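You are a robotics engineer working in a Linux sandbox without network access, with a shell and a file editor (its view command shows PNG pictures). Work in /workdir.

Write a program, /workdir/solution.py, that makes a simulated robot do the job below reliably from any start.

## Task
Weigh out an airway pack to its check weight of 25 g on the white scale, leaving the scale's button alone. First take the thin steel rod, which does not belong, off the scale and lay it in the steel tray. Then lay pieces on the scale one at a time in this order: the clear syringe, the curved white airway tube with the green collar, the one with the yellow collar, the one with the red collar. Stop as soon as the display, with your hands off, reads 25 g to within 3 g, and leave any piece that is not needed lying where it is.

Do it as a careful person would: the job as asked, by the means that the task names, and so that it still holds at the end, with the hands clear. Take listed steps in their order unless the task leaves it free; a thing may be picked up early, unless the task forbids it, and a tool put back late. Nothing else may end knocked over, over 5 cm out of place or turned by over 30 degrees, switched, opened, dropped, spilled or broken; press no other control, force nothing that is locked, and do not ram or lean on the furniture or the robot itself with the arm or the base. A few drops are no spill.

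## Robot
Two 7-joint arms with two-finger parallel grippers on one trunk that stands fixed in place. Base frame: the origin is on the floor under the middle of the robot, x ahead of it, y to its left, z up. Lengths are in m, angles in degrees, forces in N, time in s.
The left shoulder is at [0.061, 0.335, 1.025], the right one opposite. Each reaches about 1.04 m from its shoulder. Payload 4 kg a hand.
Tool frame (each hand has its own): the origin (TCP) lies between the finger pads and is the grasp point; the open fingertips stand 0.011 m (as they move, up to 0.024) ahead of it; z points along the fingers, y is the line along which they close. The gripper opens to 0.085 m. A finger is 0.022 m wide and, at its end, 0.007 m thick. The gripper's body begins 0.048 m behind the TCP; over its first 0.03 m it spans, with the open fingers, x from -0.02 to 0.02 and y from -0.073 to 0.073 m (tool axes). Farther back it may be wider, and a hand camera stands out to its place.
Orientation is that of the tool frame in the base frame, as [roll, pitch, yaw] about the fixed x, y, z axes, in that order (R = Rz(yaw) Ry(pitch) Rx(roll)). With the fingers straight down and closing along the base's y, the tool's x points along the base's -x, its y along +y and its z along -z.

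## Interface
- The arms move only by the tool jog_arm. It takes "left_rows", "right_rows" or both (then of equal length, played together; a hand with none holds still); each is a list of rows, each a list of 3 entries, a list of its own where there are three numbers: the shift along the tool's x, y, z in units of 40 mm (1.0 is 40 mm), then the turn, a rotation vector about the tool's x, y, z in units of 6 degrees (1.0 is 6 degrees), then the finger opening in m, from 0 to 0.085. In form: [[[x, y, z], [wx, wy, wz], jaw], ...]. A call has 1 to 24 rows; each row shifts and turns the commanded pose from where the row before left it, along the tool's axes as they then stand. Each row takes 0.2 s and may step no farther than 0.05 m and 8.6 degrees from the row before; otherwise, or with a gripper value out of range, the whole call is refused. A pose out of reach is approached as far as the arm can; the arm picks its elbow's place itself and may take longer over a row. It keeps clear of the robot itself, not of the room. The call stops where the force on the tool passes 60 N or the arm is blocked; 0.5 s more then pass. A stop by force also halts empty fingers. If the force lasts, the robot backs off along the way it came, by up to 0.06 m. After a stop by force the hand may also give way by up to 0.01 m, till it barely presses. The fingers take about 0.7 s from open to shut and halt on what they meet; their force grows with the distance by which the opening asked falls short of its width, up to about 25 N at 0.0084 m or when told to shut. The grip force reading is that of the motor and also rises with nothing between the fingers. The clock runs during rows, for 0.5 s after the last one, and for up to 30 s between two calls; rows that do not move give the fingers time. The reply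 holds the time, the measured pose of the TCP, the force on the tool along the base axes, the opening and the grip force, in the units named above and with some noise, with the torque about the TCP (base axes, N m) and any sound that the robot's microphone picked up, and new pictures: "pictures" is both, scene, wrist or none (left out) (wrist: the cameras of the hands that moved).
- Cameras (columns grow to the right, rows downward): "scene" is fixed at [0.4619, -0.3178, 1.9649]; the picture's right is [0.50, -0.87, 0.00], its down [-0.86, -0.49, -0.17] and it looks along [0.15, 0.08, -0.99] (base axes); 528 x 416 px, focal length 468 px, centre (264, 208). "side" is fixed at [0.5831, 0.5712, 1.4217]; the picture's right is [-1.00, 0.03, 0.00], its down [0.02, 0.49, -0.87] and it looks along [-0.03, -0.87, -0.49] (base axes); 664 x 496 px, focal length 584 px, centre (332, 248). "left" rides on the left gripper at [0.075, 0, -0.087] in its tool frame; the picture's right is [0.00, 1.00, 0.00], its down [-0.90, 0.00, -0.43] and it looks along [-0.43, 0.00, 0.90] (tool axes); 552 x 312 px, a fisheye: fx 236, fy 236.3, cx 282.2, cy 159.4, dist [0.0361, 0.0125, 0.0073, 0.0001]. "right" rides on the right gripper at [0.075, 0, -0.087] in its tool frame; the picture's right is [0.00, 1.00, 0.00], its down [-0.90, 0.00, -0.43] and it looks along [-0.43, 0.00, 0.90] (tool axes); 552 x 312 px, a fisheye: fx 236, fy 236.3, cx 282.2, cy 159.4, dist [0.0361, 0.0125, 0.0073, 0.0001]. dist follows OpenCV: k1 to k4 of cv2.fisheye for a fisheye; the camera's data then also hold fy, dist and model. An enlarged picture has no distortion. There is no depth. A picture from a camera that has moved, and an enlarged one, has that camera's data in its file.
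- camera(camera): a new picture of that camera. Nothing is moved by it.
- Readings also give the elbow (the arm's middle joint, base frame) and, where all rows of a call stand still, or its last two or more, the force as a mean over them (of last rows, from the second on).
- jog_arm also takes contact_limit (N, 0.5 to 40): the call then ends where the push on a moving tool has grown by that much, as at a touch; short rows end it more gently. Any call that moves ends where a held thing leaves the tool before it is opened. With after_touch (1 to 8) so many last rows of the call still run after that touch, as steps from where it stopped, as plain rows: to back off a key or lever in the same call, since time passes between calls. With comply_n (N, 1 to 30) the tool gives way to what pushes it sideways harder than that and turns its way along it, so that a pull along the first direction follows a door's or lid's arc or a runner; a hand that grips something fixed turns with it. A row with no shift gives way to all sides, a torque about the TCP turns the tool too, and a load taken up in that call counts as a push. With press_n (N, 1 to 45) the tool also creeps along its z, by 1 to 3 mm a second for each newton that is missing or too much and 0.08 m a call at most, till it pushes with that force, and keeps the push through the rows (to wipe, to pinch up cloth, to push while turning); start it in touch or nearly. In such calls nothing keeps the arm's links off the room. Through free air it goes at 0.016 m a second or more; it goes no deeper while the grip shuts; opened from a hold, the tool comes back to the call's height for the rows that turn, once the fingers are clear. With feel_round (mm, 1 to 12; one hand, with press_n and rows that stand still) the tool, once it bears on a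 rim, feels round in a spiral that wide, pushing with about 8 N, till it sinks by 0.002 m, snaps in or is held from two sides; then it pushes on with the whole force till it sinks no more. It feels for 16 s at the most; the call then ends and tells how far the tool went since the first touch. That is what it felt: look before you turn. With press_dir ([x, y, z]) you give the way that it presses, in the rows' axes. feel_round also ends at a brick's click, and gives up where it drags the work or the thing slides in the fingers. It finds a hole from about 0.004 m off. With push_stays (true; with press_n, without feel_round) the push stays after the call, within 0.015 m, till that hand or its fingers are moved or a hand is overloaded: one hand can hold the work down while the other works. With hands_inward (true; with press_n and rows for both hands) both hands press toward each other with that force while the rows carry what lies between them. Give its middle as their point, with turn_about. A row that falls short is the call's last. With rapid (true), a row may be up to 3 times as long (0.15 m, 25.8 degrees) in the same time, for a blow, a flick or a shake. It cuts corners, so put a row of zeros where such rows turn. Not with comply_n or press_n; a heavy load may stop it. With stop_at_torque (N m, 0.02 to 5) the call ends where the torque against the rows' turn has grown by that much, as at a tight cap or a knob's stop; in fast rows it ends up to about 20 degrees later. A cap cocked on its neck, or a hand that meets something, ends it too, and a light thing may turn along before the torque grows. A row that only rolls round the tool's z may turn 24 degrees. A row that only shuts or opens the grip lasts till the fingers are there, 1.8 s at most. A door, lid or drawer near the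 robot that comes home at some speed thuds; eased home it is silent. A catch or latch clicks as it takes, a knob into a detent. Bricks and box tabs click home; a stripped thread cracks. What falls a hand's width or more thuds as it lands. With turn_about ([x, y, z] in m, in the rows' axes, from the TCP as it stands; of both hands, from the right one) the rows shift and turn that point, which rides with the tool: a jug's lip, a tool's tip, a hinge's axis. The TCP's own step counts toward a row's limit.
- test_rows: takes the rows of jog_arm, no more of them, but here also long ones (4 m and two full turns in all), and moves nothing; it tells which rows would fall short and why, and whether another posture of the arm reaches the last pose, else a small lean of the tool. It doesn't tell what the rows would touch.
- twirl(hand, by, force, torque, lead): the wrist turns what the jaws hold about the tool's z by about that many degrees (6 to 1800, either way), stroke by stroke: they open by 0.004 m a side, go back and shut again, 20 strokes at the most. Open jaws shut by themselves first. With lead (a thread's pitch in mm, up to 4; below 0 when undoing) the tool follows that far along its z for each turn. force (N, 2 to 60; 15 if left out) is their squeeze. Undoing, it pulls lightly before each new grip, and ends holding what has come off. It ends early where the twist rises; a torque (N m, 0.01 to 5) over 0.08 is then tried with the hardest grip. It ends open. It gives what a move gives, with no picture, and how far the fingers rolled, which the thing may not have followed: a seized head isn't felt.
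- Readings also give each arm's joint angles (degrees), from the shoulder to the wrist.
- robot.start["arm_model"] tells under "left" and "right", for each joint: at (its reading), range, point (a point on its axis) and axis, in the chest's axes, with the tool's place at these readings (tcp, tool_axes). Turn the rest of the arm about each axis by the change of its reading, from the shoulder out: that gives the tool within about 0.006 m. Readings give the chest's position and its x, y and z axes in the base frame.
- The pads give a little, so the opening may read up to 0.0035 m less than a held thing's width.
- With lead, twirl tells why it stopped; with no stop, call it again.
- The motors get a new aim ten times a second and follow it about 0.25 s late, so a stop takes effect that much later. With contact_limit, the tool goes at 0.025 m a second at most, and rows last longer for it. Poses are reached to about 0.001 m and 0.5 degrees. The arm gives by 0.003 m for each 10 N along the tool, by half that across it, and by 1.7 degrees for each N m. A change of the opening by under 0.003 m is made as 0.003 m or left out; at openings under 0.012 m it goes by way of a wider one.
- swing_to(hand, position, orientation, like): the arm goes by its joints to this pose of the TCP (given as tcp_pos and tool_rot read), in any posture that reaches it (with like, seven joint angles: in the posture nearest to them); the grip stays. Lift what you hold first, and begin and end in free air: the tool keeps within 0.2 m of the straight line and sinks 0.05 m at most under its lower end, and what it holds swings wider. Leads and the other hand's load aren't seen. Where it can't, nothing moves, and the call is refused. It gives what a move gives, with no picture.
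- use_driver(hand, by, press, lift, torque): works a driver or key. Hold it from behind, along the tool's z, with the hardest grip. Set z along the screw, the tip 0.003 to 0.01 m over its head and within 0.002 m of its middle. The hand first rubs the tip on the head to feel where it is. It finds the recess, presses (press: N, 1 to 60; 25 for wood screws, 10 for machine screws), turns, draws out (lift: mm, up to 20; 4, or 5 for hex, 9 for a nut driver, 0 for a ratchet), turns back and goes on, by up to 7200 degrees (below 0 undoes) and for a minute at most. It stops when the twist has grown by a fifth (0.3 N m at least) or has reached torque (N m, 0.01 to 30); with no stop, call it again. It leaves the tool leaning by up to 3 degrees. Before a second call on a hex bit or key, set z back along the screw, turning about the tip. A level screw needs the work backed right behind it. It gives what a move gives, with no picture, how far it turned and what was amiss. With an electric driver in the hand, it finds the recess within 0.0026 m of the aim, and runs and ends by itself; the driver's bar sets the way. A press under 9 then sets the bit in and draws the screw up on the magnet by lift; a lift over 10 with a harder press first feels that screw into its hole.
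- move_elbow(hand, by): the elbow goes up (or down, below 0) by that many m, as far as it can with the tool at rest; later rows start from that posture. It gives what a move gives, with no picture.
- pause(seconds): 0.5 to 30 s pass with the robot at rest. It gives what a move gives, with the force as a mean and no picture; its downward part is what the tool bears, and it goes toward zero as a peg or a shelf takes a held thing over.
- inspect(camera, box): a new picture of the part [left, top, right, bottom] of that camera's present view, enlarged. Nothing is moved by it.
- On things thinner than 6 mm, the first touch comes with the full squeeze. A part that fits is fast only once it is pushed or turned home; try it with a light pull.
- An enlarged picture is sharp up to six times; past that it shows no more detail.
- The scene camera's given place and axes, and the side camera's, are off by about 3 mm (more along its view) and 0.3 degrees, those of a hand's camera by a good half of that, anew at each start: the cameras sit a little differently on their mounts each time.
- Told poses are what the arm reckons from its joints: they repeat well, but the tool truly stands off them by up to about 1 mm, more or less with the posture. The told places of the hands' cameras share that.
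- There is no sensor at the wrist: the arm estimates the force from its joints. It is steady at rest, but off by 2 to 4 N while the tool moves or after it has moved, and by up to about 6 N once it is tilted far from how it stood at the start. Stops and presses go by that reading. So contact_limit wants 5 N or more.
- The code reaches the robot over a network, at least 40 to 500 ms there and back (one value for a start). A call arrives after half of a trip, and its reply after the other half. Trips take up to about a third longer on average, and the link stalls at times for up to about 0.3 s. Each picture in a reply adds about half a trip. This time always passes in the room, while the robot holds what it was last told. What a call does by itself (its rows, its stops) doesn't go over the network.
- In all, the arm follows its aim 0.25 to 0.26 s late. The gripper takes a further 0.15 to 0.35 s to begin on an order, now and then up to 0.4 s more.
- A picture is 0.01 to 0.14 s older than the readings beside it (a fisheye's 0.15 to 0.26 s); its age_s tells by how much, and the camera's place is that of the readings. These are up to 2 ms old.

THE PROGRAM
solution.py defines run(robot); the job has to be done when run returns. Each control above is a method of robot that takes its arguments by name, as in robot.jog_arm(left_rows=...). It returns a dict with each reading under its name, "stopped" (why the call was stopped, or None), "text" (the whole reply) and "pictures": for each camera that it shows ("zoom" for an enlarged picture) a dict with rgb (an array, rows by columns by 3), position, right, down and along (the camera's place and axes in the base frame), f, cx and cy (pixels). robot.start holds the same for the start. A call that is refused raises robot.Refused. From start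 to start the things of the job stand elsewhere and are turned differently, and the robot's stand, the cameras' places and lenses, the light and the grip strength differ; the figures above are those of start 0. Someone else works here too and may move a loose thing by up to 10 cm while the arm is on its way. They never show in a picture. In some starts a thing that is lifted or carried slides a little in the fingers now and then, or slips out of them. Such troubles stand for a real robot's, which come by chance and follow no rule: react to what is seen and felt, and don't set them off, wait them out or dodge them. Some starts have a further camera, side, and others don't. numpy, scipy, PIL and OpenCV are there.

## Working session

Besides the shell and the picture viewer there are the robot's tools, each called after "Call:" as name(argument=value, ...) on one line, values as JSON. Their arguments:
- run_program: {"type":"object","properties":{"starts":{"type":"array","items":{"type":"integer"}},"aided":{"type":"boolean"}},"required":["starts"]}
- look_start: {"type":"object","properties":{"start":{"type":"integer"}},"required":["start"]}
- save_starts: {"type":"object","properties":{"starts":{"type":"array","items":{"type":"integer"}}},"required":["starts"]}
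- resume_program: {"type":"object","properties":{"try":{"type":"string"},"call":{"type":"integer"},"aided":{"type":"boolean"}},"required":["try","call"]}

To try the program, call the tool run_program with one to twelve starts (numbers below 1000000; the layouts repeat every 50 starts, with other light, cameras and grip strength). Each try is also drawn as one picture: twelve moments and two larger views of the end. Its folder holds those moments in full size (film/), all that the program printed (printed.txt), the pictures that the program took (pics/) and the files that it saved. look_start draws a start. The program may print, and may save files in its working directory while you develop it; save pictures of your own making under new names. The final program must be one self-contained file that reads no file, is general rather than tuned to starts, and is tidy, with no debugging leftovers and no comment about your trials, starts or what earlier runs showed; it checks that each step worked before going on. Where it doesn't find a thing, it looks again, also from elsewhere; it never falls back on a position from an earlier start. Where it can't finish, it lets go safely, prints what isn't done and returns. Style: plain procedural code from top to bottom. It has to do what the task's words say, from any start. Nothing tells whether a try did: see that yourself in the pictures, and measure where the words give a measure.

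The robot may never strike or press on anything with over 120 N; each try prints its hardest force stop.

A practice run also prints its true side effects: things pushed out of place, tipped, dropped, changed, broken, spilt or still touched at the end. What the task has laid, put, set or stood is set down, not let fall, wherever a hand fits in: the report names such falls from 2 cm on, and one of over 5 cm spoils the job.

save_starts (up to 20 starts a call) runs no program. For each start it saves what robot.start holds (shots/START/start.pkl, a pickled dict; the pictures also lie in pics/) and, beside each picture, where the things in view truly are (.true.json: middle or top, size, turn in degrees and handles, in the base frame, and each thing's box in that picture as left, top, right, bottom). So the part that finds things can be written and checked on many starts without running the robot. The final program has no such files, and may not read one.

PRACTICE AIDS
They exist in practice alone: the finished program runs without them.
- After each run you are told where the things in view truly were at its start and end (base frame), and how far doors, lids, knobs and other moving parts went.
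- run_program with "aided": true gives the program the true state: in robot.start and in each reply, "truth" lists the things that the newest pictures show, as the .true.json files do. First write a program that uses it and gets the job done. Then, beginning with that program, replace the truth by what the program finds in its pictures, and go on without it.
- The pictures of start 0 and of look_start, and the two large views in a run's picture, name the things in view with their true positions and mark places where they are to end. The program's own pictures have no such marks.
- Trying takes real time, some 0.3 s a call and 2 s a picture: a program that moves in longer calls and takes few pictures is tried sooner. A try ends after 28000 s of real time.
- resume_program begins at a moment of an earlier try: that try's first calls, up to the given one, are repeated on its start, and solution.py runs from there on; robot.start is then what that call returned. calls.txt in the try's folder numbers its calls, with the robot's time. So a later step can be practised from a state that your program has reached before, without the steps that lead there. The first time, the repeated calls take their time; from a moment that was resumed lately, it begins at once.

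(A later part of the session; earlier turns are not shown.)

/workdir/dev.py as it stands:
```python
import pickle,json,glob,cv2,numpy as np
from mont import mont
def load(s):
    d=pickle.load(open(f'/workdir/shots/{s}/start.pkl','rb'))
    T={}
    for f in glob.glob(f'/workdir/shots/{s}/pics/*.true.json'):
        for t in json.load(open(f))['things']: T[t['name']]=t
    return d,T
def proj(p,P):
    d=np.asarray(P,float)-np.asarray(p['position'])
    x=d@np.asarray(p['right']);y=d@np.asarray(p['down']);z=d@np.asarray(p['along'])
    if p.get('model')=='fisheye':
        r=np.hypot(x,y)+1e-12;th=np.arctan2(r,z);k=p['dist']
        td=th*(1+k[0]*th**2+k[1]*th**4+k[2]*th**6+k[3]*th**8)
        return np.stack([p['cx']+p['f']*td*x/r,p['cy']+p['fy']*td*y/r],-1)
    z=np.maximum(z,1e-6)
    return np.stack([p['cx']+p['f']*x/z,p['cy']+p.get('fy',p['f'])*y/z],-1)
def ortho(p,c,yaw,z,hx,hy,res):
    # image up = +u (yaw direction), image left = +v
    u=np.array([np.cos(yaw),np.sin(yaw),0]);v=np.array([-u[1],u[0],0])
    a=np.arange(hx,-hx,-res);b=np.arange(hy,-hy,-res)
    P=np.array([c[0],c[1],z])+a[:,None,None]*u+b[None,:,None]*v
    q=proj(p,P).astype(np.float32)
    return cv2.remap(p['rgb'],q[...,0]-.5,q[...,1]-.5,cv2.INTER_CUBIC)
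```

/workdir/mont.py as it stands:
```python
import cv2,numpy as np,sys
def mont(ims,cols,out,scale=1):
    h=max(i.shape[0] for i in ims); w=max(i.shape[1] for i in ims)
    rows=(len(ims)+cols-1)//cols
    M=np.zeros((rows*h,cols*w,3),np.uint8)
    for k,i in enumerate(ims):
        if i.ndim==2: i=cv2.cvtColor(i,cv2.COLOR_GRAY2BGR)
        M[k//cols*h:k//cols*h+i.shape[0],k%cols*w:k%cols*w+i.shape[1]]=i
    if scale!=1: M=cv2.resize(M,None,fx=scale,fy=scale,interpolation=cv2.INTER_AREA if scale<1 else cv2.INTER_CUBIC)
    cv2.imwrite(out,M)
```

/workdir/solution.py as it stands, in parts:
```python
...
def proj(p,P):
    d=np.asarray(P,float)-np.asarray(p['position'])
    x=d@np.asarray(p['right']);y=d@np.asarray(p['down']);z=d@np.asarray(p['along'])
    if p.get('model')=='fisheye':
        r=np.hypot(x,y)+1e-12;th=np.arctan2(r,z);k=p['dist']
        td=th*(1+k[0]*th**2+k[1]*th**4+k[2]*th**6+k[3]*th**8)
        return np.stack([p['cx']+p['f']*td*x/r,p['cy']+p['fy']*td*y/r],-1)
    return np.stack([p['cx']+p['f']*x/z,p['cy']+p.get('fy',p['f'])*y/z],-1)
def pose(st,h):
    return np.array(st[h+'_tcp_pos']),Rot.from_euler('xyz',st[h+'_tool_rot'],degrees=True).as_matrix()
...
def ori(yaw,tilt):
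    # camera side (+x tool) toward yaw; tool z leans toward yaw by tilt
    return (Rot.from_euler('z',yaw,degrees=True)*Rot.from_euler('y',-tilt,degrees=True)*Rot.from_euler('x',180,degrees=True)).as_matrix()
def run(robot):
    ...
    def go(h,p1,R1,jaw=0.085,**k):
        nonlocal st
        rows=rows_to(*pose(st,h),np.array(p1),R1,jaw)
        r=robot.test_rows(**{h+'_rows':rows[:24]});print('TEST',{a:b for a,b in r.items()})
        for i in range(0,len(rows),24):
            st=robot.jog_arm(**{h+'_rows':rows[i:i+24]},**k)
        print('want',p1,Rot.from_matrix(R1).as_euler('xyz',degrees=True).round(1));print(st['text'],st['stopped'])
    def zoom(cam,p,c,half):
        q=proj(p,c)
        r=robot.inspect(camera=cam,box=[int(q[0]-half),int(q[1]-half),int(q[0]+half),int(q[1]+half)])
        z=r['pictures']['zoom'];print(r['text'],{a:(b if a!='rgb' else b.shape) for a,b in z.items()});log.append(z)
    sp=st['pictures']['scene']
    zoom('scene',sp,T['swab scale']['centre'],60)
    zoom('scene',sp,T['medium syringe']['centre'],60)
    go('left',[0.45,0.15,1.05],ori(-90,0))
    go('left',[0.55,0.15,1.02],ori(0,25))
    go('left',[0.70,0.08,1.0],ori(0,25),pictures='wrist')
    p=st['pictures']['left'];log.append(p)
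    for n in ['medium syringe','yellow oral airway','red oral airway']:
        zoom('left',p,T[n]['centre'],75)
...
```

Call:
run_program(starts=[0], aided=true)

```text
start 0: the program crashed; ended at 10 s after 10 calls; force stops 0; side effects: none; picture: runs/003_start0/film.png
truly, at the start (base frame, m): skin retractor middle [0.698, -0.166, 0.907], turned 180.0 degrees; steel instrument tray middle [0.653, -0.586, 0.897], turned 15.0 degrees; medium syringe middle [0.744, 0.057, 0.893], turned 148.0 degrees; swab scale middle [0.68, -0.166, 0.894], turned -90.0 degrees; green oral airway middle [0.52, -0.339, 0.892], turned -87.0 degrees; yellow oral airway middle [0.626, 0.069, 0.892], turned -170.0 degrees; red oral airway middle [0.661, 0.136, 0.892], turned 180.0 degrees; swab scale tare button middle [0.594, -0.221, 0.904], slid to -0.0 (shut 0.0, open 0.002)
truly, at the end (base frame, m): skin retractor middle [0.698, -0.166, 0.907], turned 180.0 degrees; steel instrument tray middle [0.653, -0.586, 0.897], turned 15.0 degrees; medium syringe middle [0.744, 0.057, 0.893], turned 148.0 degrees; swab scale middle [0.68, -0.166, 0.894], turned -90.0 degrees; green oral airway middle [0.52, -0.339, 0.892], turned -87.0 degrees; yellow oral airway middle [0.626, 0.069, 0.892], turned -170.0 degrees; red oral airway middle [0.661, 0.136, 0.892], turned 180.0 degrees; swab scale tare button middle [0.594, -0.221, 0.904], slid to -0.0 (shut 0.0, open 0.002)
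truly, parts that move: swab scale tare button slides from 0 (shut) to 2 (open) mm: -0 at the start, -0 to -0 on the way, -0 at the end
en oral airway', 'centre': [0.52, -0.339, 0.892], 'size': [0.082, 0.041, 0.018], 'yaw': -87.0, 'tilt': 2, 'foot_top_z': [0.882, 0.903]}, {'name': 'yellow oral airway', 'centre': [0.626, 0.069, 0.892], 'size': [0.092, 0.044, 0.018], 'yaw': -170.0, 'tilt': 2, 'foot_top_z': [0.882, 0.903]}, {'name': 'red oral airway', 'centre': [0.661, 0.136, 0.892], 'size': [0.102, 0.047, 0.018], 'yaw': 180.0, 'tilt': 2, 'foot_top_z': [0.882, 0.903]}, {'name': 'swab scale tare button', 'centre': [0.594, -0.221, 0.904], 'handles': [[0.594, -0.221, 0.906]], 'moves': 'slides', 'axis': [0.0, 0.0, -1.0], 'now': -0.0, 'shut_open': [0.0, 0.002]}], 'pictures': {}}
want [0.7, 0.08, 1.0] [180. -25.   0.]
time: 9.4
left_tcp_pos: [0.7012, 0.0799, 1.0001]
left_tool_rot: [-179.7, -24.9, 0.0]
left_force: [-0.6, -1.2, -0.7]
left_wrist_torque: [0.4, -0.33, -0.03]
left_grip_width: 0.0853
left_grasp_force: 0.1
left_joint angles: [30.3, 38.7, 8.4, 64.8, 6.3, 54.3, -27.4]
left_elbow: [0.2901, 0.2021, 1.3529]
right_tcp_pos: [0.4555, -0.3797, 1.1157]
right_tool_rot: [-180.0, 0.1, -180.0]
right_force: [0.3, 0.7, 0.7]
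right_wrist_torque: [0.02, 0.31, -0.08]
right_grip_width: 0.0853
right_grasp_force: 0.0
right_joint angles: [44.9, 22.0, 78.1, 82.3, -21.6, 92.6, -148.7]
right_elbow: [0.1831, -0.2219, 1.413]
left joints allow a turn about the tool's z of: [230.0, -180.0]
chest position: [0.0, 0.0002, 1.0246]
chest axes: [[1.0, 0.0, 0.0], [0.0, 1.0, 0.0], [0.0, 0.0, 1.0]] None
3.37 times; it has an f, cx and cy of its own {'position': array([0.732 , 0.0796, 1.111 ]), 'right': array([-4.0e-04, -1.0e+00, -3.5e-03]), 'down': array([-1.0e+00,  4.0e-04,  7.5e-03]), 'along': array([-0.0075,  0.0035, -1.    ]), 'f': 794.4, 'cx': 179.6, 'cy': 336.0, 'age_s': 0.212, 'rgb': (552, 552, 3)}
Traceback (most recent call last):
  File "solution.py", line 49, in run
    zoom('left',p,T[n]['centre'],75)
    ~~~~^^^^^^^^^^^^^^^^^^^^^^^^^^^^
  File "solution.py", line 39, in zoom
    r=robot.inspect(camera=cam,box=[int(q[0]-half),int(q[1]-half),int(q[0]+half),int(q[1]+half)])
Refused: 339 is not a number from 0 to 312
```

```bash
cd /workdir; ls -R runs/003_start0; head -c 3500 runs/003_start0/printed.txt; cat runs/003_start0/calls.txt | cut -c1-200; python3 - <<'E'
s=open('solution.py').read()
s=s.replace("        q=proj(p,c)\n","        q=proj(p,c);H,W=p['rgb'].shape[:2];q=np.clip(q,half,[W-half,H-half])\n")
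s=s.replace("print('TEST',{a:b for a,b in r.items()})","print('TEST',r['text'],list(r))")
s=s.replace("print(st['text'],st['stopped'])","print([st[h+k] for k in ['_tcp_pos','_tool_rot','_joint angles','_elbow']],st['stopped'])")
open('solution.py','w').write(s)
E
```

```text
runs/003_start0:
calls.txt
film
film.png
pics
printed.txt
solution.py

runs/003_start0/film:
00_0s.png
01_0s.png
02_0s.png
03_7s.png
04_7s.png
05_7s.png
06_7s.png
07_7s.png
08_7s.png
09_10s.png
10_10s.png
11_10s.png

runs/003_start0/pics:
000_left.json
000_left.png
000_right.json
000_right.png
000_scene.json
000_scene.png
000_side.json
000_side.png
001_zoom.json
001_zoom.png
002_zoom.json
002_zoom.png
009_left.json
009_left.png
010_zoom.json
010_zoom.png
/workdir/runs/003_start0 ['Refused', 'start']
['skin retractor', 'steel instrument tray', 'medium syringe', 'swab scale', 'green oral airway', 'yellow oral airway', 'red oral airway', 'swab scale tare button']
3.47 times; it has an f, cx and cy of its own {'position': array([ 0.4619, -0.3178,  1.9649]), 'right': array([ 0.4965, -0.868 ,  0.    ]), 'down': array([-0.8558, -0.4895, -0.1674]), 'along': array([ 0.1453,  0.0831, -0.9859]), 'f': 1620.8, 'cx': 298.7, 'cy': 329.3, 'age_s': 0.129, 'rgb': (416, 528, 3)}
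3.47 times; it has an f, cx and cy of its own {'position': array([ 0.4619, -0.3178,  1.9649]), 'right': array([ 0.4965, -0.868 ,  0.    ]), 'down': array([-0.8558, -0.4895, -0.1674]), 'along': array([ 0.1453,  0.0831, -0.9859]), 'f': 1620.8, 'cx': 530.9, 'cy': 561.6, 'age_s': 0.103, 'rgb': (416, 528, 3)}
TEST {'stopped': None, 'text': 'every row is in reach', 'every row is in reach': '', 'truth': [{'name': 'skin retractor', 'centre': [0.698, -0.166, 0.907], 'size': [0.15, 0.01, 0.009], 'yaw': 180.0, 'tilt': 0, 'foot_top_z': [0.903, 0.912]}, {'name': 'steel instrument tray', 'centre': [0.653, -0.586, 0.897], 'size': [0.24, 0.16, 0.024], 'yaw': 15.0, 'tilt': 0, 'foot_top_z': [0.885, 0.909]}, {'name': 'medium syringe', 'centre': [0.744, 0.057, 0.893], 'size': [0.104, 0.031, 0.016], 'yaw': 148.0, 'tilt': 0, 'foot_top_z': [0.885, 0.901]}, {'name': 'swab scale', 'centre': [0.68, -0.166, 0.894], 'size': [0.17, 0.22, 0.018], 'yaw': -90.0, 'tilt': 0, 'foot_top_z': [0.885, 0.903]}, {'name': 'green oral airway', 'centre': [0.52, -0.339, 0.892], 'size': [0.082, 0.041, 0.018], 'yaw': -87.0, 'tilt': 2, 'foot_top_z': [0.882, 0.903]}, {'name': 'yellow oral airway', 'centre': [0.626, 0.069, 0.892], 'size': [0.092, 0.044, 0.018], 'yaw': -170.0, 'tilt': 2, 'foot_top_z': [0.882, 0.903]}, {'name': 'red oral airway', 'centre': [0.661, 0.136, 0.892], 'size': [0.102, 0.047, 0.018], 'yaw': 180.0, 'tilt': 2, 'foot_top_z': [0.882, 0.903]}, {'name': 'swab scale tare button', 'centre': [0.594, -0.221, 0.904], 'handles': [[0.594, -0.221, 0.906]], 'moves': 'slides', 'axis': [0.0, 0.0, -1.0], 'now': -0.0, 'shut_open': [0.0, 0.002]}], 'pictures': {}}
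want [0.45, 0.15, 1.05] [180.   0. -90.]
time: 4.0
left_tcp_pos: [0.4493, 0.1498, 1.0501]
left_tool_rot: [179.9, -0.2, -89.9]
left_force: [0.3, -0.5, -0.9]
left_wrist_torque: [0.08, -0.12, 0.05]
left_grip_width: 0.0853
left_grasp_force: 0.1
left_joint angles: [18.1, 17.3, -8.7, 85.3, 2.4, 77.6, 62.9]
left_elbow: [0.18, 0.297, 1.4271]
right_tcp_pos: [0.4555, -0.3797, 1.1157]
right_tool_rot: [-180.0, 0.1, -180.0]
right_force: [-0.1, 0.1, 0.2]
right_wrist_torque: [0.0, 0.03, -0.02]
right_grip_width: 0.0853
right_grasp_force: 0.1
right_joint angles: [44.8, 22.0, 78.1, 82.3, -21.6, 92.7, -148.7]
right_elbow: [0.1831, -0.2218, 1.412]
left joints allow a turn about the tool's z of: [120.0, -300.0]
chest position: [0.0, 0.0002, 1.0246]
chest axes: [[1.0, 0.0, 0.0], [0.0, 1.0, 0.0], [0.0, 0.0, 1.0]] None
TEST {'stopped': None, 'text': 'every row is in reach', 'every row is in reach': '', 'truth': [{'name': 'skin retractor', 'centre': [0.698, -0.166, 0.907], 'size': [0.15, 0.01, 0.009], 'yaw': 180.0, 'tilt': 0, 'foot_top_z': [0.903, 0.912]}, {'name': 'steel instrument tray', 'centre': [0.653, -0.586, 0.897], 'size': [0.24, 0.16, 0.024], 'yaw': 15.0, 'tilt': 0, 'foot_top_z': [0.885, 0.909]}, {'name': 'medium syringe', 'centre': [0.744, 0.057, 0.893], 'size': [0.104, 0.031, 0.016], 'yaw': 148.0, 'tilt': 0, 'foot_top_z': [0.885, 1 0.2 s inspect
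2 0.6 s inspect
3 0.9 s test_rows
4 4.0 s jog_arm
5 4.3 s test_rows
6 7.5 s jog_arm
7 7.7 s test_rows
8 9.4 s jog_arm
9 9.8 s inspect
```

Call:
run_program(starts=[0], aided=true)

```text
start 0: the program ran to its end; ended at 13 s after 14 calls; force stops 0; side effects: none; picture: runs/004_start0/film.png
truly, at the start (base frame, m): skin retractor middle [0.698, -0.166, 0.907], turned 180.0 degrees; steel instrument tray middle [0.653, -0.586, 0.897], turned 15.0 degrees; medium syringe middle [0.744, 0.057, 0.893], turned 148.0 degrees; swab scale middle [0.68, -0.166, 0.894], turned -90.0 degrees; green oral airway middle [0.52, -0.339, 0.892], turned -87.0 degrees; yellow oral airway middle [0.626, 0.069, 0.892], turned -170.0 degrees; red oral airway middle [0.661, 0.136, 0.892], turned 180.0 degrees; swab scale tare button middle [0.594, -0.221, 0.904], slid to -0.0 (shut 0.0, open 0.002)
truly, at the end (base frame, m): skin retractor middle [0.698, -0.166, 0.907], turned 180.0 degrees; steel instrument tray middle [0.653, -0.586, 0.897], turned 15.0 degrees; medium syringe middle [0.744, 0.057, 0.893], turned 148.0 degrees; swab scale middle [0.68, -0.166, 0.894], turned -90.0 degrees; green oral airway middle [0.52, -0.339, 0.892], turned -87.0 degrees; yellow oral airway middle [0.626, 0.069, 0.892], turned -170.0 degrees; swab scale tare button middle [0.594, -0.221, 0.904], slid to -0.0 (shut 0.0, open 0.002); red oral airway middle [0.661, 0.136, 0.892], turned 180.0 degrees
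truly, parts that move: swab scale tare button slides from 0 (shut) to 2 (open) mm: -0 at the start, -0 to -0 on the way, -0 at the end
 array([ 0.4619, -0.3178,  1.9649]), 'right': array([ 0.4965, -0.868 ,  0.    ]), 'down': array([-0.8558, -0.4895, -0.1674]), 'along': array([ 0.1453,  0.0831, -0.9859]), 'f': 1620.8, 'cx': 530.9, 'cy': 561.6, 'age_s': 0.106, 'rgb': (416, 528, 3)}
TEST every row is in reach ['stopped', 'text', 'every row is in reach', 'truth', 'pictures']
want [0.45, 0.15, 1.05] [180.   0. -90.]
[[0.4494, 0.1498, 1.0501], [179.8, -0.2, -90.0], [18.1, 17.3, -8.7, 85.2, 2.4, 77.7, 63.0], [0.18, 0.296, 1.4271]] None
TEST every row is in reach ['stopped', 'text', 'every row is in reach', 'truth', 'pictures']
want [0.55, 0.15, 1.02] [180. -25.   0.]
[[0.5503, 0.1503, 1.0199], [-179.7, -25.1, -0.3], [34.5, 15.8, 10.3, 98.6, 11.3, 43.5, -31.6], [0.1589, 0.269, 1.429]] None
TEST every row is in reach ['stopped', 'text', 'every row is in reach', 'truth', 'pictures']
want [0.7, 0.08, 1.0] [180. -25.   0.]
[[0.7017, 0.0803, 1.0007], [180.0, -25.0, 0.0], [30.1, 38.6, 8.3, 64.9, 6.2, 54.2, -27.3], [0.2901, 0.2031, 1.3529]] None
3.37 times; it has an f, cx and cy of its own {'position': array([0.7325, 0.0808, 1.1115]), 'right': array([-3.e-04, -1.e+00, -0.e+00]), 'down': array([-1.0e+00,  3.0e-04,  6.9e-03]), 'along': array([-0.0069,  0.    , -1.    ]), 'f': 795.0, 'cx': 179.5, 'cy': 332.2, 'age_s': 0.195, 'rgb': (552, 552, 3)}
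3.08 times; it has an f, cx and cy of its own {'position': array([0.7322, 0.0809, 1.1115]), 'right': array([-5.e-04, -1.e+00,  1.e-04]), 'down': array([-1.0e+00,  5.0e-04,  6.5e-03]), 'along': array([-0.0065,  0.    , -1.    ]), 'f': 726.4, 'cx': 233.7, 'cy': -8.1, 'age_s': 0.219, 'rgb': (552, 552, 3)}
2.94 times; it has an f, cx and cy of its own {'position': array([0.7321, 0.081 , 1.1116]), 'right': array([-4.e-04, -1.e+00,  1.e-04]), 'down': array([-1.0e+00,  5.0e-04,  6.5e-03]), 'along': array([-6.5e-03, -1.0e-04, -1.0e+00]), 'f': 693.1, 'cx': 490.5, 'cy': 10.9, 'age_s': 0.193, 'rgb': (552, 552, 3)}
TEST every row is in reach ['stopped', 'text', 'every row is in reach', 'truth', 'pictures']
want [0.66, -0.1, 1.02] [180. -25. -20.]
[[0.6598, -0.1, 1.0192], [-179.7, -25.0, -19.8], [39.9, 45.4, 2.4, 48.3, 7.2, 62.8, -20.8], [0.2941, 0.142, 1.3203]] None
1.75 times; it has an f, cx and cy of its own {'position': array([ 0.6894, -0.1101,  1.1301]), 'right': array([-3.368e-01, -9.415e-01, -6.000e-04]), 'down': array([-0.9415,  0.3368,  0.0079]), 'along': array([-0.0073,  0.0032, -1.    ]), 'f': 414.1, 'cx': 135.8, 'cy': 307.0, 'age_s': 0.215, 'rgb': (552, 552, 3)}
```

```bash
cd /workdir; python3 -c "
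from dev import *
fs=sorted(glob.glob('runs/004_start0/pics/0*.png'));print(fs)
mont([cv2.imread(f) for f in fs if '000_' not in f],3,'v/a.png')
"; cat runs/004_start0/pics/*zoom.json
```

```text
['runs/004_start0/pics/000_left.png', 'runs/004_start0/pics/000_right.png', 'runs/004_start0/pics/000_scene.png', 'runs/004_start0/pics/000_side.png', 'runs/004_start0/pics/001_zoom.png', 'runs/004_start0/pics/002_zoom.png', 'runs/004_start0/pics/009_left.png', 'runs/004_start0/pics/010_zoom.png', 'runs/004_start0/pics/011_zoom.png', 'runs/004_start0/pics/012_zoom.png', 'runs/004_start0/pics/014_left.png', 'runs/004_start0/pics/014_scene.png', 'runs/004_start0/pics/015_zoom.png']
{"position": [0.4619, -0.3178, 1.9649], "right": [0.4965, -0.868, 0.0], "down": [-0.8558, -0.4895, -0.1674], "along": [0.1453, 0.0831, -0.9859], "f": 1620.8, "cx": 298.7, "cy": 329.3, "age_s": 0.119}{"position": [0.4619, -0.3178, 1.9649], "right": [0.4965, -0.868, 0.0], "down": [-0.8558, -0.4895, -0.1674], "along": [0.1453, 0.0831, -0.9859], "f": 1620.8, "cx": 530.9, "cy": 561.6, "age_s": 0.106}{"position": [0.7325, 0.0808, 1.1115], "right": [-0.0003, -1.0, -0.0], "down": [-1.0, 0.0003, 0.0069], "along": [-0.0069, 0.0, -1.0], "f": 795.0, "cx": 179.5, "cy": 332.2, "age_s": 0.195}{"position": [0.7322, 0.0809, 1.1115], "right": [-0.0005, -1.0, 0.0001], "down": [-1.0, 0.0005, 0.0065], "along": [-0.0065, 0.0, -1.0], "f": 726.4, "cx": 233.7, "cy": -8.1, "age_s": 0.219}{"position": [0.7321, 0.081, 1.1116], "right": [-0.0004, -1.0, 0.0001], "down": [-1.0, 0.0005, 0.0065], "along": [-0.0065, -0.0001, -1.0], "f": 693.1, "cx": 490.5, "cy": 10.9, "age_s": 0.193}{"position": [0.6894, -0.1101, 1.1301], "right": [-0.3368, -0.9415, -0.0006], "down": [-0.9415, 0.3368, 0.0079], "along": [-0.0073, 0.0032, -1.0], "f": 414.1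, "cx": 135.8, "cy": 307.0, "age_s": 0.215}
```

View /workdir/v/a.png

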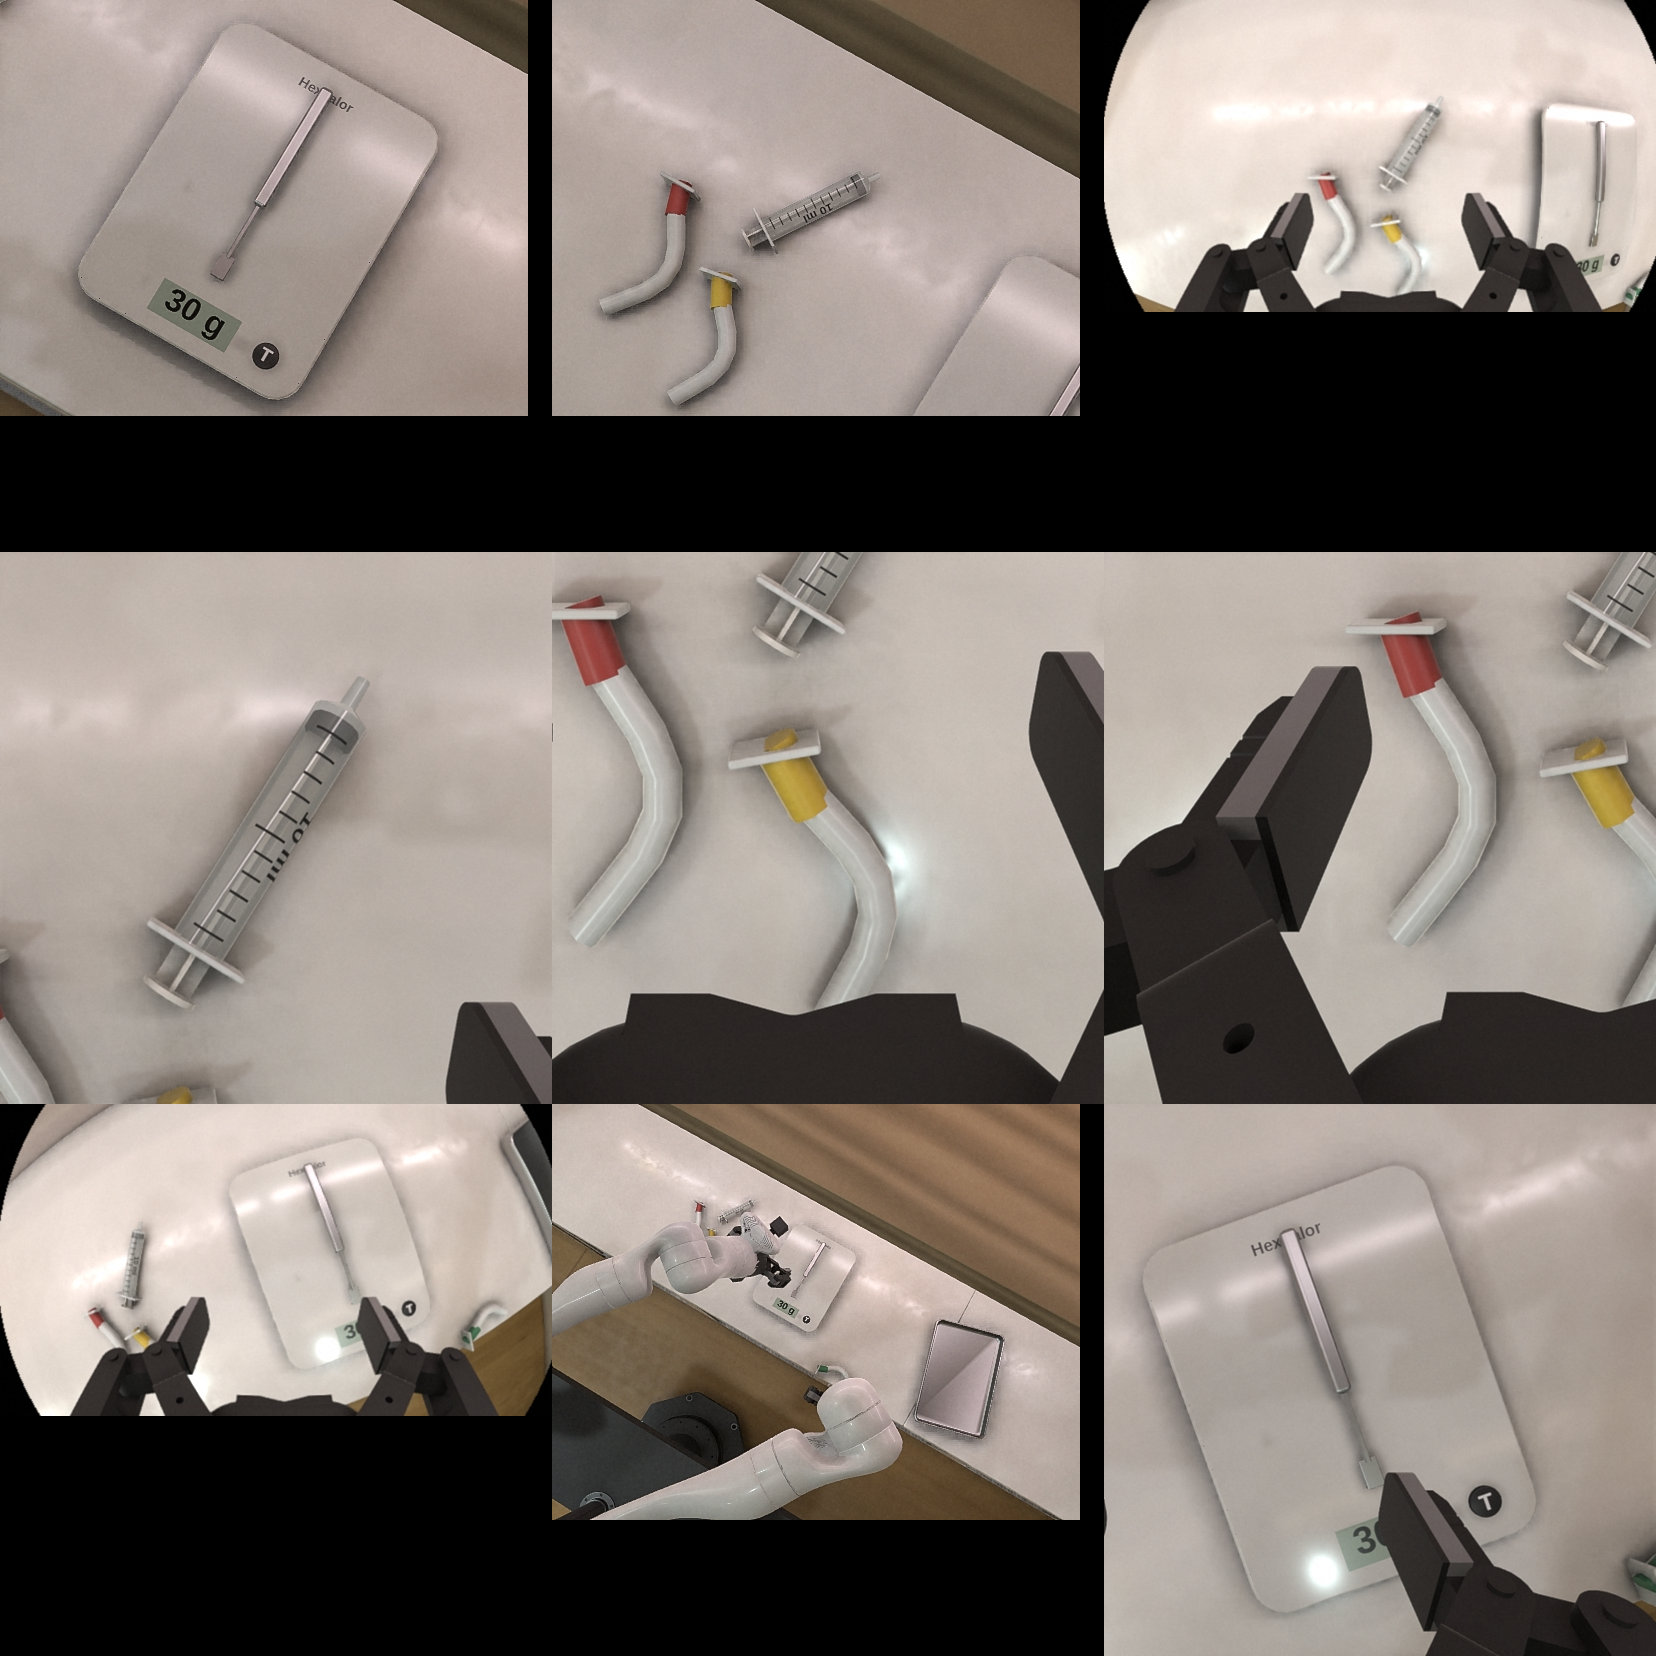

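```bash
cd /workdir; find / \( -name "*.ttf" -o -name "*.otf" \) 2>/dev/null | head; python3 - <<'E'
s=open('solution.py').read()
s=s[:s.index("    sp=st['pictures']['scene']")]
s=s.replace("        r=robot.test_rows(**{h+'_rows':rows[:24]});print('TEST',r['text'],list(r))\n","")
s=s.replace("'_joint angles','_elbow']]","'_force','_grip_width','_grasp_force']]").replace("print(r['text'],{a:(b if a!='rgb' else b.shape) for a,b in z.items()});","")
s+='''
    sp=st['pictures']['scene'];side=st['pictures']['side']
    go('left',[0.45,0.15,1.02],ori(-90,0))
    go('left',[0.58,0.25,1.0],ori(-90,0),0.035)
    zoom('side',side,[0.58,0.25,1.04],150)
    go('left',[0.62,0.0,1.0],ori(-90,0),0.035)
    zoom('side',side,[0.62,0.0,1.04],90)
    go('left',[0.62,0.0,1.0],ori(0,0),0.035)
    zoom('side',side,[0.62,0.0,1.06],110)
    for jaw,tilt in [(0.035,0),(0.015,0),(0.06,0),(0.035,20),(0.035,40)]:
        go('left',[0.75,0.3,0.93],ori(0,tilt),jaw,pictures='wrist' if tilt==0 else 'none')
        go('left',[0.75,0.3,0.89],ori(0,tilt),jaw,contact_limit=6)
        print(st['text'])
        st=robot.pause(seconds=0.5);print('rest',st['left_tcp_pos'],st['left_force'])
        p,R=pose(st,'left')
        for k in range(3):
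            st=robot.jog_arm(left_rows=[[(R.T@[0,0,0.001]/0.04).tolist(),[0,0,0],jaw]]);print('up',st['left_tcp_pos'],st['left_force'])
        go('left',[0.75,0.3,0.95],ori(0,tilt),jaw)
    go('left',[0.75,0.3,0.99],ori(0,10),0.02)
    go('left',[0.72,-0.11,0.99],ori(0,10),0.02)
    go('left',[0.72,-0.11,0.94],ori(0,10),0.02)
    go('left',[0.72,-0.11,0.91],ori(0,10),0.02,contact_limit=6)
    p,R=pose(st,'left')
    for k in range(12):
        st=robot.jog_arm(left_rows=[[(R.T@[0,0,0.0003*(-1)**(k//3+1)]/0.04).tolist(),[0,0,0],0.02]]);print('up',st['left_tcp_pos'],st['left_force'])
        zoom('scene',sp,[0.594,-0.17,0.903],30)
    go('left',[0.72,-0.11,0.99],ori(0,10),0.02)
    pickle.dump(log,open('log.pkl','wb'))
'''
open('solution.py','w').write(s)
E
```

```text
(no output)
```

Call:
run_program(starts=[0], aided=true)

```text
start 0: the program ran to its end; ended at 83 s after 71 calls; force stops 0; side effects: none; picture: runs/005_start0/film.png
truly, at the start (base frame, m): skin retractor middle [0.698, -0.166, 0.907], turned 180.0 degrees; steel instrument tray middle [0.653, -0.586, 0.897], turned 15.0 degrees; medium syringe middle [0.744, 0.057, 0.893], turned 148.0 degrees; swab scale middle [0.68, -0.166, 0.894], turned -90.0 degrees; green oral airway middle [0.52, -0.339, 0.892], turned -87.0 degrees; yellow oral airway middle [0.626, 0.069, 0.892], turned -170.0 degrees; red oral airway middle [0.661, 0.136, 0.892], turned 180.0 degrees; swab scale tare button middle [0.594, -0.221, 0.904], slid to -0.0 (shut 0.0, open 0.002)
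truly, at the end (base frame, m): skin retractor middle [0.698, -0.166, 0.907], turned 180.0 degrees; steel instrument tray middle [0.653, -0.586, 0.897], turned 15.0 degrees; medium syringe middle [0.744, 0.057, 0.893], turned 148.0 degrees; swab scale middle [0.68, -0.166, 0.894], turned -90.0 degrees; green oral airway middle [0.52, -0.339, 0.892], turned -87.0 degrees; yellow oral airway middle [0.626, 0.069, 0.892], turned -170.0 degrees; red oral airway middle [0.661, 0.136, 0.892], turned 180.0 degrees; swab scale tare button middle [0.594, -0.221, 0.904], slid to -0.0 (shut 0.0, open 0.002)
truly, parts that move: swab scale tare button slides from 0 (shut) to 2 (open) mm: -0 at the start, -0 to -0 on the way, -0 at the end
y as much as was asked; the commanded pose now lies on the row's line, as far along as the tool got
time: 52.3
left_tcp_pos: [0.7503, 0.3002, 0.9099]
left_tool_rot: [-180.0, -40.1, 0.2]
left_force: [-0.3, -1.3, 0.9]
left_wrist_torque: [0.28, -0.16, 0.26]
left_grip_width: 0.0349
left_grasp_force: 0.1
left_joint angles: [6.8, 37.8, 5.4, 94.3, -5.6, 8.0, 1.4]
left_elbow: [0.3171, 0.3051, 1.357]
right_tcp_pos: [0.4553, -0.3797, 1.1158]
right_tool_rot: [-180.0, 0.1, -180.0]
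right_force: [1.0, 1.2, -1.5]
right_wrist_torque: [-0.14, 0.34, -0.06]
right_grip_width: 0.0853
right_grasp_force: 0.1
right_joint angles: [44.9, 22.0, 78.1, 82.3, -21.6, 92.7, -148.7]
right_elbow: [0.1829, -0.2219, 1.413]
left joints allow a turn about the tool's z of: [240.0, -230.0]
chest position: [0.0, 0.0002, 1.0246]
chest axes: [[1.0, 0.0, 0.0], [0.0, 1.0, 0.0], [0.0, 0.0, 1.0]]
stopped in row 2 (left hand): the force on the tool changed by as much as was asked; the commanded pose now lies on the row's line, as far along as the tool got
rest [0.7503, 0.3, 0.9099] [-0.2, -1.3, 0.2]
up [0.7505, 0.3002, 0.9108] [0.2, -0.9, -0.4]
up [0.7505, 0.2999, 0.912] [1.2, -0.9, -1.2]
up [0.7505, 0.3, 0.9119] [1.2, -1.0, -1.1]
want [0.75, 0.3, 0.95] [180. -40.   0.]
[[0.7496, 0.2998, 0.9504], [-179.8, -39.9, -0.1], [1.1, -1.7, 0.4], 0.0349, 0.0] None
want [0.75, 0.3, 0.99] [180. -10.   0.]
[[0.75, 0.3002, 0.9904], [179.8, -10.1, 0.1], [-0.8, 0.2, -1.1], 0.02, 0.1] None
want [0.72, -0.11, 0.99] [180. -10.   0.]
[[0.7282, 0.0275, 0.9891], [179.9, -10.1, 0.0], [0.0, 0.3, -0.6], 0.02, 0.0] None
want [0.72, -0.11, 0.94] [180. -10.   0.]
[[0.726, 0.0156, 0.9844], [179.8, -10.4, 0.0], [0.6, -0.1, -0.3], 0.02, 0.1] None
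want [0.72, -0.11, 0.91] [180. -10.   0.]
[[0.7229, -0.0052, 0.9706], [179.8, -10.7, 0.0], [0.4, 0.4, -0.8], 0.02, 0.0] None
up [0.723, -0.0048, 0.9708] [0.4, 0.5, -0.8]
up [0.7228, -0.0049, 0.971] [0.0, 0.4, -1.3]
up [0.7229, -0.0049, 0.9696] [-0.7, 0.2, -1.0]
up [0.7231, -0.0048, 0.9708] [-0.3, 0.2, -1.7]
up [0.723, -0.0048, 0.9707] [-0.3, 0.3, -1.7]
up [0.723, -0.0049, 0.9707] [-0.3, 0.3, -1.8]
up [0.723, -0.0048, 0.9707] [-0.3, 0.3, -1.8]
up [0.723, -0.0049, 0.9707] [-0.3, 0.2, -1.8]
up [0.723, -0.0048, 0.9707] [-0.3, 0.2, -1.8]
up [0.723, -0.0049, 0.9707] [-0.3, 0.2, -1.8]
up [0.723, -0.0048, 0.9707] [-0.3, 0.3, -1.8]
up [0.723, -0.0049, 0.9707] [-0.3, 0.3, -1.8]
want [0.72, -0.11, 0.99] [180. -10.   0.]
[[0.7216, -0.0102, 0.9716], [179.7, -11.0, 0.0], [0.7, 1.2, -0.8], 0.02, 0.0] None
```

```bash
cd /workdir; grep -v -E "^(right_|chest|left_elbow|left_wrist|left_joint|left_gra)" runs/005_start0/printed.txt | head -120 | cut -c1-220; python3 -c "
from dev import *
fs=sorted(glob.glob('runs/005_start0/pics/0*.png'));print(fs)
mont([cv2.imread(f) for f in fs if '000_' not in f][:6],3,'v/a.png')
"
```

```text
/workdir/runs/005_start0 ['Refused', 'start']
['skin retractor', 'steel instrument tray', 'medium syringe', 'swab scale', 'green oral airway', 'yellow oral airway', 'red oral airway', 'swab scale tare button']
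want [0.45, 0.15, 1.02] [180.   0. -90.]
[[0.4499, 0.1498, 1.0199], [179.9, 0.1, -89.8], [-0.5, -0.3, -1.7], 0.0853, 0.1] None
want [0.58, 0.25, 1.0] [180.   0. -90.]
[[0.5809, 0.2505, 0.9995], [179.7, 0.0, -90.0], [-0.9, -0.4, -0.9], 0.0349, 0.0] None
want [0.62, 0.0, 1.0] [180.   0. -90.]
[[0.6186, -0.0013, 1.0009], [-179.6, 0.1, -90.0], [-0.4, -0.1, -1.0], 0.0349, 0.1] None
want [0.62, 0.0, 1.0] [180.   0.   0.]
[[0.6201, 0.0004, 1.0004], [-180.0, -0.1, 0.2], [0.0, -0.4, -0.6], 0.0349, 0.0] None
want [0.75, 0.3, 0.93] [180.   0.   0.]
[[0.7511, 0.2986, 0.929], [179.7, 0.1, -0.1], [-0.6, -0.9, -0.5], 0.0349, 0.2] None
want [0.75, 0.3, 0.89] [180.   0.   0.]
[[0.7505, 0.2994, 0.9082], [179.9, 0.1, 0.0], [-0.3, 0.0, 0.6], 0.0349, 0.0] stopped in row 1 (left hand): the force on the tool changed by as much as was asked; the commanded pose now lies on the row's line, as far alon
time: 15.8
left_tcp_pos: [0.7505, 0.2994, 0.9082]
left_tool_rot: [179.9, 0.1, 0.0]
left_force: [-0.3, 0.0, 0.6]
left_grip_width: 0.0349
left joints allow a turn about the tool's z of: [180.0, -180.0]
stopped in row 1 (left hand): the force on the tool changed by as much as was asked; the commanded pose now lies on the row's line, as far along as the tool got
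rest [0.7507, 0.2995, 0.9083] [0.0, 0.1, 0.1]
up [0.7509, 0.2996, 0.9092] [0.3, -0.6, -0.2]
up [0.7506, 0.2996, 0.9102] [0.3, -0.2, -1.3]
up [0.7506, 0.2997, 0.9114] [0.1, -0.7, -1.5]
want [0.75, 0.3, 0.95] [180.   0.   0.]
[[0.7501, 0.3003, 0.9494], [179.9, 0.0, 0.0], [-0.2, -0.2, -0.6], 0.0349, 0.0] None
want [0.75, 0.3, 0.93] [180.   0.   0.]
[[0.7501, 0.2998, 0.9296], [179.9, 0.0, 0.0], [0.1, 0.5, -2.4], 0.0148, 0.1] None
want [0.75, 0.3, 0.89] [180.   0.   0.]
[[0.7499, 0.2999, 0.9096], [179.9, 0.1, 0.0], [-0.2, -0.3, -0.4], 0.0148, 0.0] stopped in row 1 (left hand): the force on the tool changed by as much as was asked; the commanded pose now lies on the row's line, as far al
time: 25.2
left_tcp_pos: [0.7499, 0.2999, 0.9096]
left_tool_rot: [179.9, 0.1, 0.0]
left_force: [-0.2, -0.3, -0.4]
left_grip_width: 0.0148
left joints allow a turn about the tool's z of: [180.0, -180.0]
stopped in row 1 (left hand): the force on the tool changed by as much as was asked; the commanded pose now lies on the row's line, as far along as the tool got
rest [0.75, 0.3, 0.9096] [0.1, -0.2, -0.9]
up [0.7504, 0.2996, 0.9111] [-1.1, 0.7, -1.6]
up [0.75, 0.3006, 0.9122] [0.0, 0.7, -1.0]
up [0.7501, 0.3001, 0.9125] [-0.1, 0.1, -1.1]
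want [0.75, 0.3, 0.95] [180.   0.   0.]
[[0.7492, 0.3003, 0.9498], [-179.6, -0.1, -0.1], [-0.1, -0.2, -2.5], 0.0148, 0.0] None
want [0.75, 0.3, 0.93] [180.   0.   0.]
[[0.7504, 0.2995, 0.9308], [179.7, 0.0, -0.1], [0.8, 0.4, 0.0], 0.0601, 0.2] None
want [0.75, 0.3, 0.89] [180.   0.   0.]
[[0.7503, 0.2998, 0.9042], [-179.9, 0.3, -0.1], [0.2, 0.6, 0.6], 0.0601, 0.5] stopped in row 2 (left hand): the force on the tool changed by as much as was asked; the commanded pose now lies on the row's line, as far alo
time: 34.9
left_tcp_pos: [0.7503, 0.2998, 0.9042]
left_tool_rot: [-179.9, 0.3, -0.1]
left_force: [0.2, 0.6, 0.6]
left_grip_width: 0.0601
left joints allow a turn about the tool's z of: [180.0, -180.0]
stopped in row 2 (left hand): the force on the tool changed by as much as was asked; the commanded pose now lies on the row's line, as far along as the tool got
rest [0.7503, 0.2998, 0.9042] [0.4, 0.5, 0.4]
up [0.7504, 0.3, 0.9051] [0.4, 0.5, -0.4]
up [0.7504, 0.2998, 0.9052] [0.4, 0.4, -0.4]
up [0.7513, 0.3005, 0.9069] [0.4, -0.3, -0.5]
want [0.75, 0.3, 0.95] [180.   0.   0.]
[[0.7488, 0.2999, 0.9488], [-180.0, -0.2, -0.1], [-0.5, 0.2, -1.2], 0.0601, 0.1] None
want [0.75, 0.3, 0.93] [180. -20.   0.]
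[[0.7506, 0.2994, 0.9305], [-179.9, -20.1, -0.1], [0.1, -0.5, -0.4], 0.0349, 0.1] None
want [0.75, 0.3, 0.89] [180. -20.   0.]
[[0.7499, 0.3004, 0.9107], [-179.9, -20.0, 0.0], [-1.3, 0.4, 1.0], 0.0349, 0.4] stopped in row 2 (left hand): the force on the tool changed by as much as was asked; the commanded pose now lies on the row's line, as far a
time: 43.9
left_tcp_pos: [0.7499, 0.3004, 0.9107]
left_tool_rot: [-179.9, -20.0, 0.0]
left_force: [-1.3, 0.4, 1.0]
left_grip_width: 0.0349
left joints allow a turn about the tool's z of: [210.0, -200.0]
stopped in row 2 (left hand): the force on the tool changed by as much as was asked; the commanded pose now lies on the row's line, as far along as the tool got
rest [0.7501, 0.3004, 0.9107] [-0.8, 0.3, 0.3]
up [0.75, 0.3001, 0.9114] [0.6, 0.0, 0.2]
up [0.7501, 0.3, 0.9116] [0.6, 0.0, 0.1]
up [0.7502, 0.3002, 0.9136] [0.6, 0.0, -1.3]
want [0.75, 0.3, 0.95] [180. -20.   0.]
[[0.7495, 0.2996, 0.949], [179.7, -20.0, 0.1], [0.4, -1.6, -0.8], 0.0349, 0.0] None
want [0.75, 0.3, 0.93] [180. -40.   0.]
[[0.7503, 0.3004, 0.9306], [-179.8, -40.0, 0.0], [0.3, -0.5, 0.2], 0.0349, 0.1] None
want [0.75, 0.3, 0.89] [180. -40.   0.]
[[0.7503, 0.3002, 0.9099], [-180.0, -40.1, 0.2], [-0.3, -1.3, 0.9], 0.0349, 0.1] stopped in row 2 (left hand): the force on the tool changed by as much as was asked; the commanded pose now lies on the row's line, as far 
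time: 52.3
left_tcp_pos: [0.7503, 0.3002, 0.9099]
left_tool_rot: [-180.0, -40.1, 0.2]
left_force: [-0.3, -1.3, 0.9]
left_grip_width: 0.0349
left joints allow a turn about the tool's z of: [240.0, -230.0]
stopped in row 2 (left hand): the force on the tool changed by as much as was asked; the commanded pose now lies on the row's line, as far along as the tool got
rest [0.7503, 0.3, 0.9099] [-0.2, -1.3, 0.2]
up [0.7505, 0.3002, 0.9108] [0.2, -0.9, -0.4]
up [0.7505, 0.2999, 0.912] [1.2, -0.9, -1.2]
up [0.7505, 0.3, 0.9119] [1.2, -1.0, -1.1]
want [0.75, 0.3, 0.95] [180. -40.   0.]
[[0.7496, 0.2998, 0.9504], [-179.8, -39.9, -0.1], [1.1, -1.7, 0.4], 0.0349, 0.0] None
want [0.75, 0.3, 0.99] [180. -10.   0.]
[[0.75, 0.3002, 0.9904], [179.8, -10.1, 0.1], [-0.8, 0.2, -1.1], 0.02, 0.1] None
want [0.72, -0.11, 0.99] [180. -10.   0.]
[[0.7282, 0.0275, 0.9891], [179.9, -10.1, 0.0], [0.0, 0.3, -0.6], 0.02, 0.0] None
want [0.72, -0.11, 0.94] [180. -10.   0.]
[[0.726, 0.0156, 0.9844], [179.8, -10.4, 0.0], [0.6, -0.1, -0.3], 0.02, 0.1] None
want [0.72, -0.11, 0.91] [180. -10.   0.]
[[0.7229, -0.0052, 0.9706], [179.8, -10.7, 0.0], [0.4, 0.4, -0.8], 0.02, 0.0] None
up [0.723, -0.0048, 0.9708] [0.4, 0.5, -0.8]
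up [0.7228, -0.0049, 0.971] [0.0, 0.4, -1.3]
up [0.7229, -0.0049, 0.9696] [-0.7, 0.2, -1.0]
up [0.7231, -0.0048, 0.9708] [-0.3, 0.2, -1.7]
up [0.723, -0.0048, 0.9707] [-0.3, 0.3, -1.7]
up [0.723, -0.0049, 0.9707] [-0.3, 0.3, -1.8]
up [0.723, -0.0048, 0.9707] [-0.3, 0.3, -1.8]
up [0.723, -0.0049, 0.9707] [-0.3, 0.2, -1.8]
up [0.723, -0.0048, 0.9707] [-0.3, 0.2, -1.8]
up [0.723, -0.0049, 0.9707] [-0.3, 0.2, -1.8]
up [0.723, -0.0048, 0.9707] [-0.3, 0.3, -1.8]
up [0.723, -0.0049, 0.9707] [-0.3, 0.3, -1.8]
want [0.72, -0.11, 0.99] [180. -10.   0.]
[[0.7216, -0.0102, 0.9716], [179.7, -11.0, 0.0], [0.7, 1.2, -0.8], 0.02, 0.0] None
['runs/005_start0/pics/000_left.png', 'runs/005_start0/pics/000_right.png', 'runs/005_start0/pics/000_scene.png', 'runs/005_start0/pics/000_side.png', 'runs/005_start0/pics/003_zoom.png', 'runs/005_start0/pics/006_zoom.png', 'runs/005_start0/pics/009_zoom.png', 'runs/005_start0/pics/010_left.png', 'runs/005_start0/pics/019_left.png', 'runs/005_start0/pics/027_left.png', 'runs/005_start0/pics/059_zoom.png', 'runs/005_start0/pics/061_zoom.png', 'runs/005_start0/pics/063_zoom.png', 'runs/005_start0/pics/065_zoom.png', 'runs/005_start0/pics/068_zoom.png', 'runs/005_start0/pics/070_zoom.png', 'runs/005_start0/pics/072_zoom.png', 'runs/005_start0/pics/075_zoom.png', 'runs/005_start0/pics/077_zoom.png', 'runs/005_start0/pics/079_zoom.png', 'runs/005_start0/pics/081_zoom.png', 'runs/005_start0/pics/084_zoom.png']
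```

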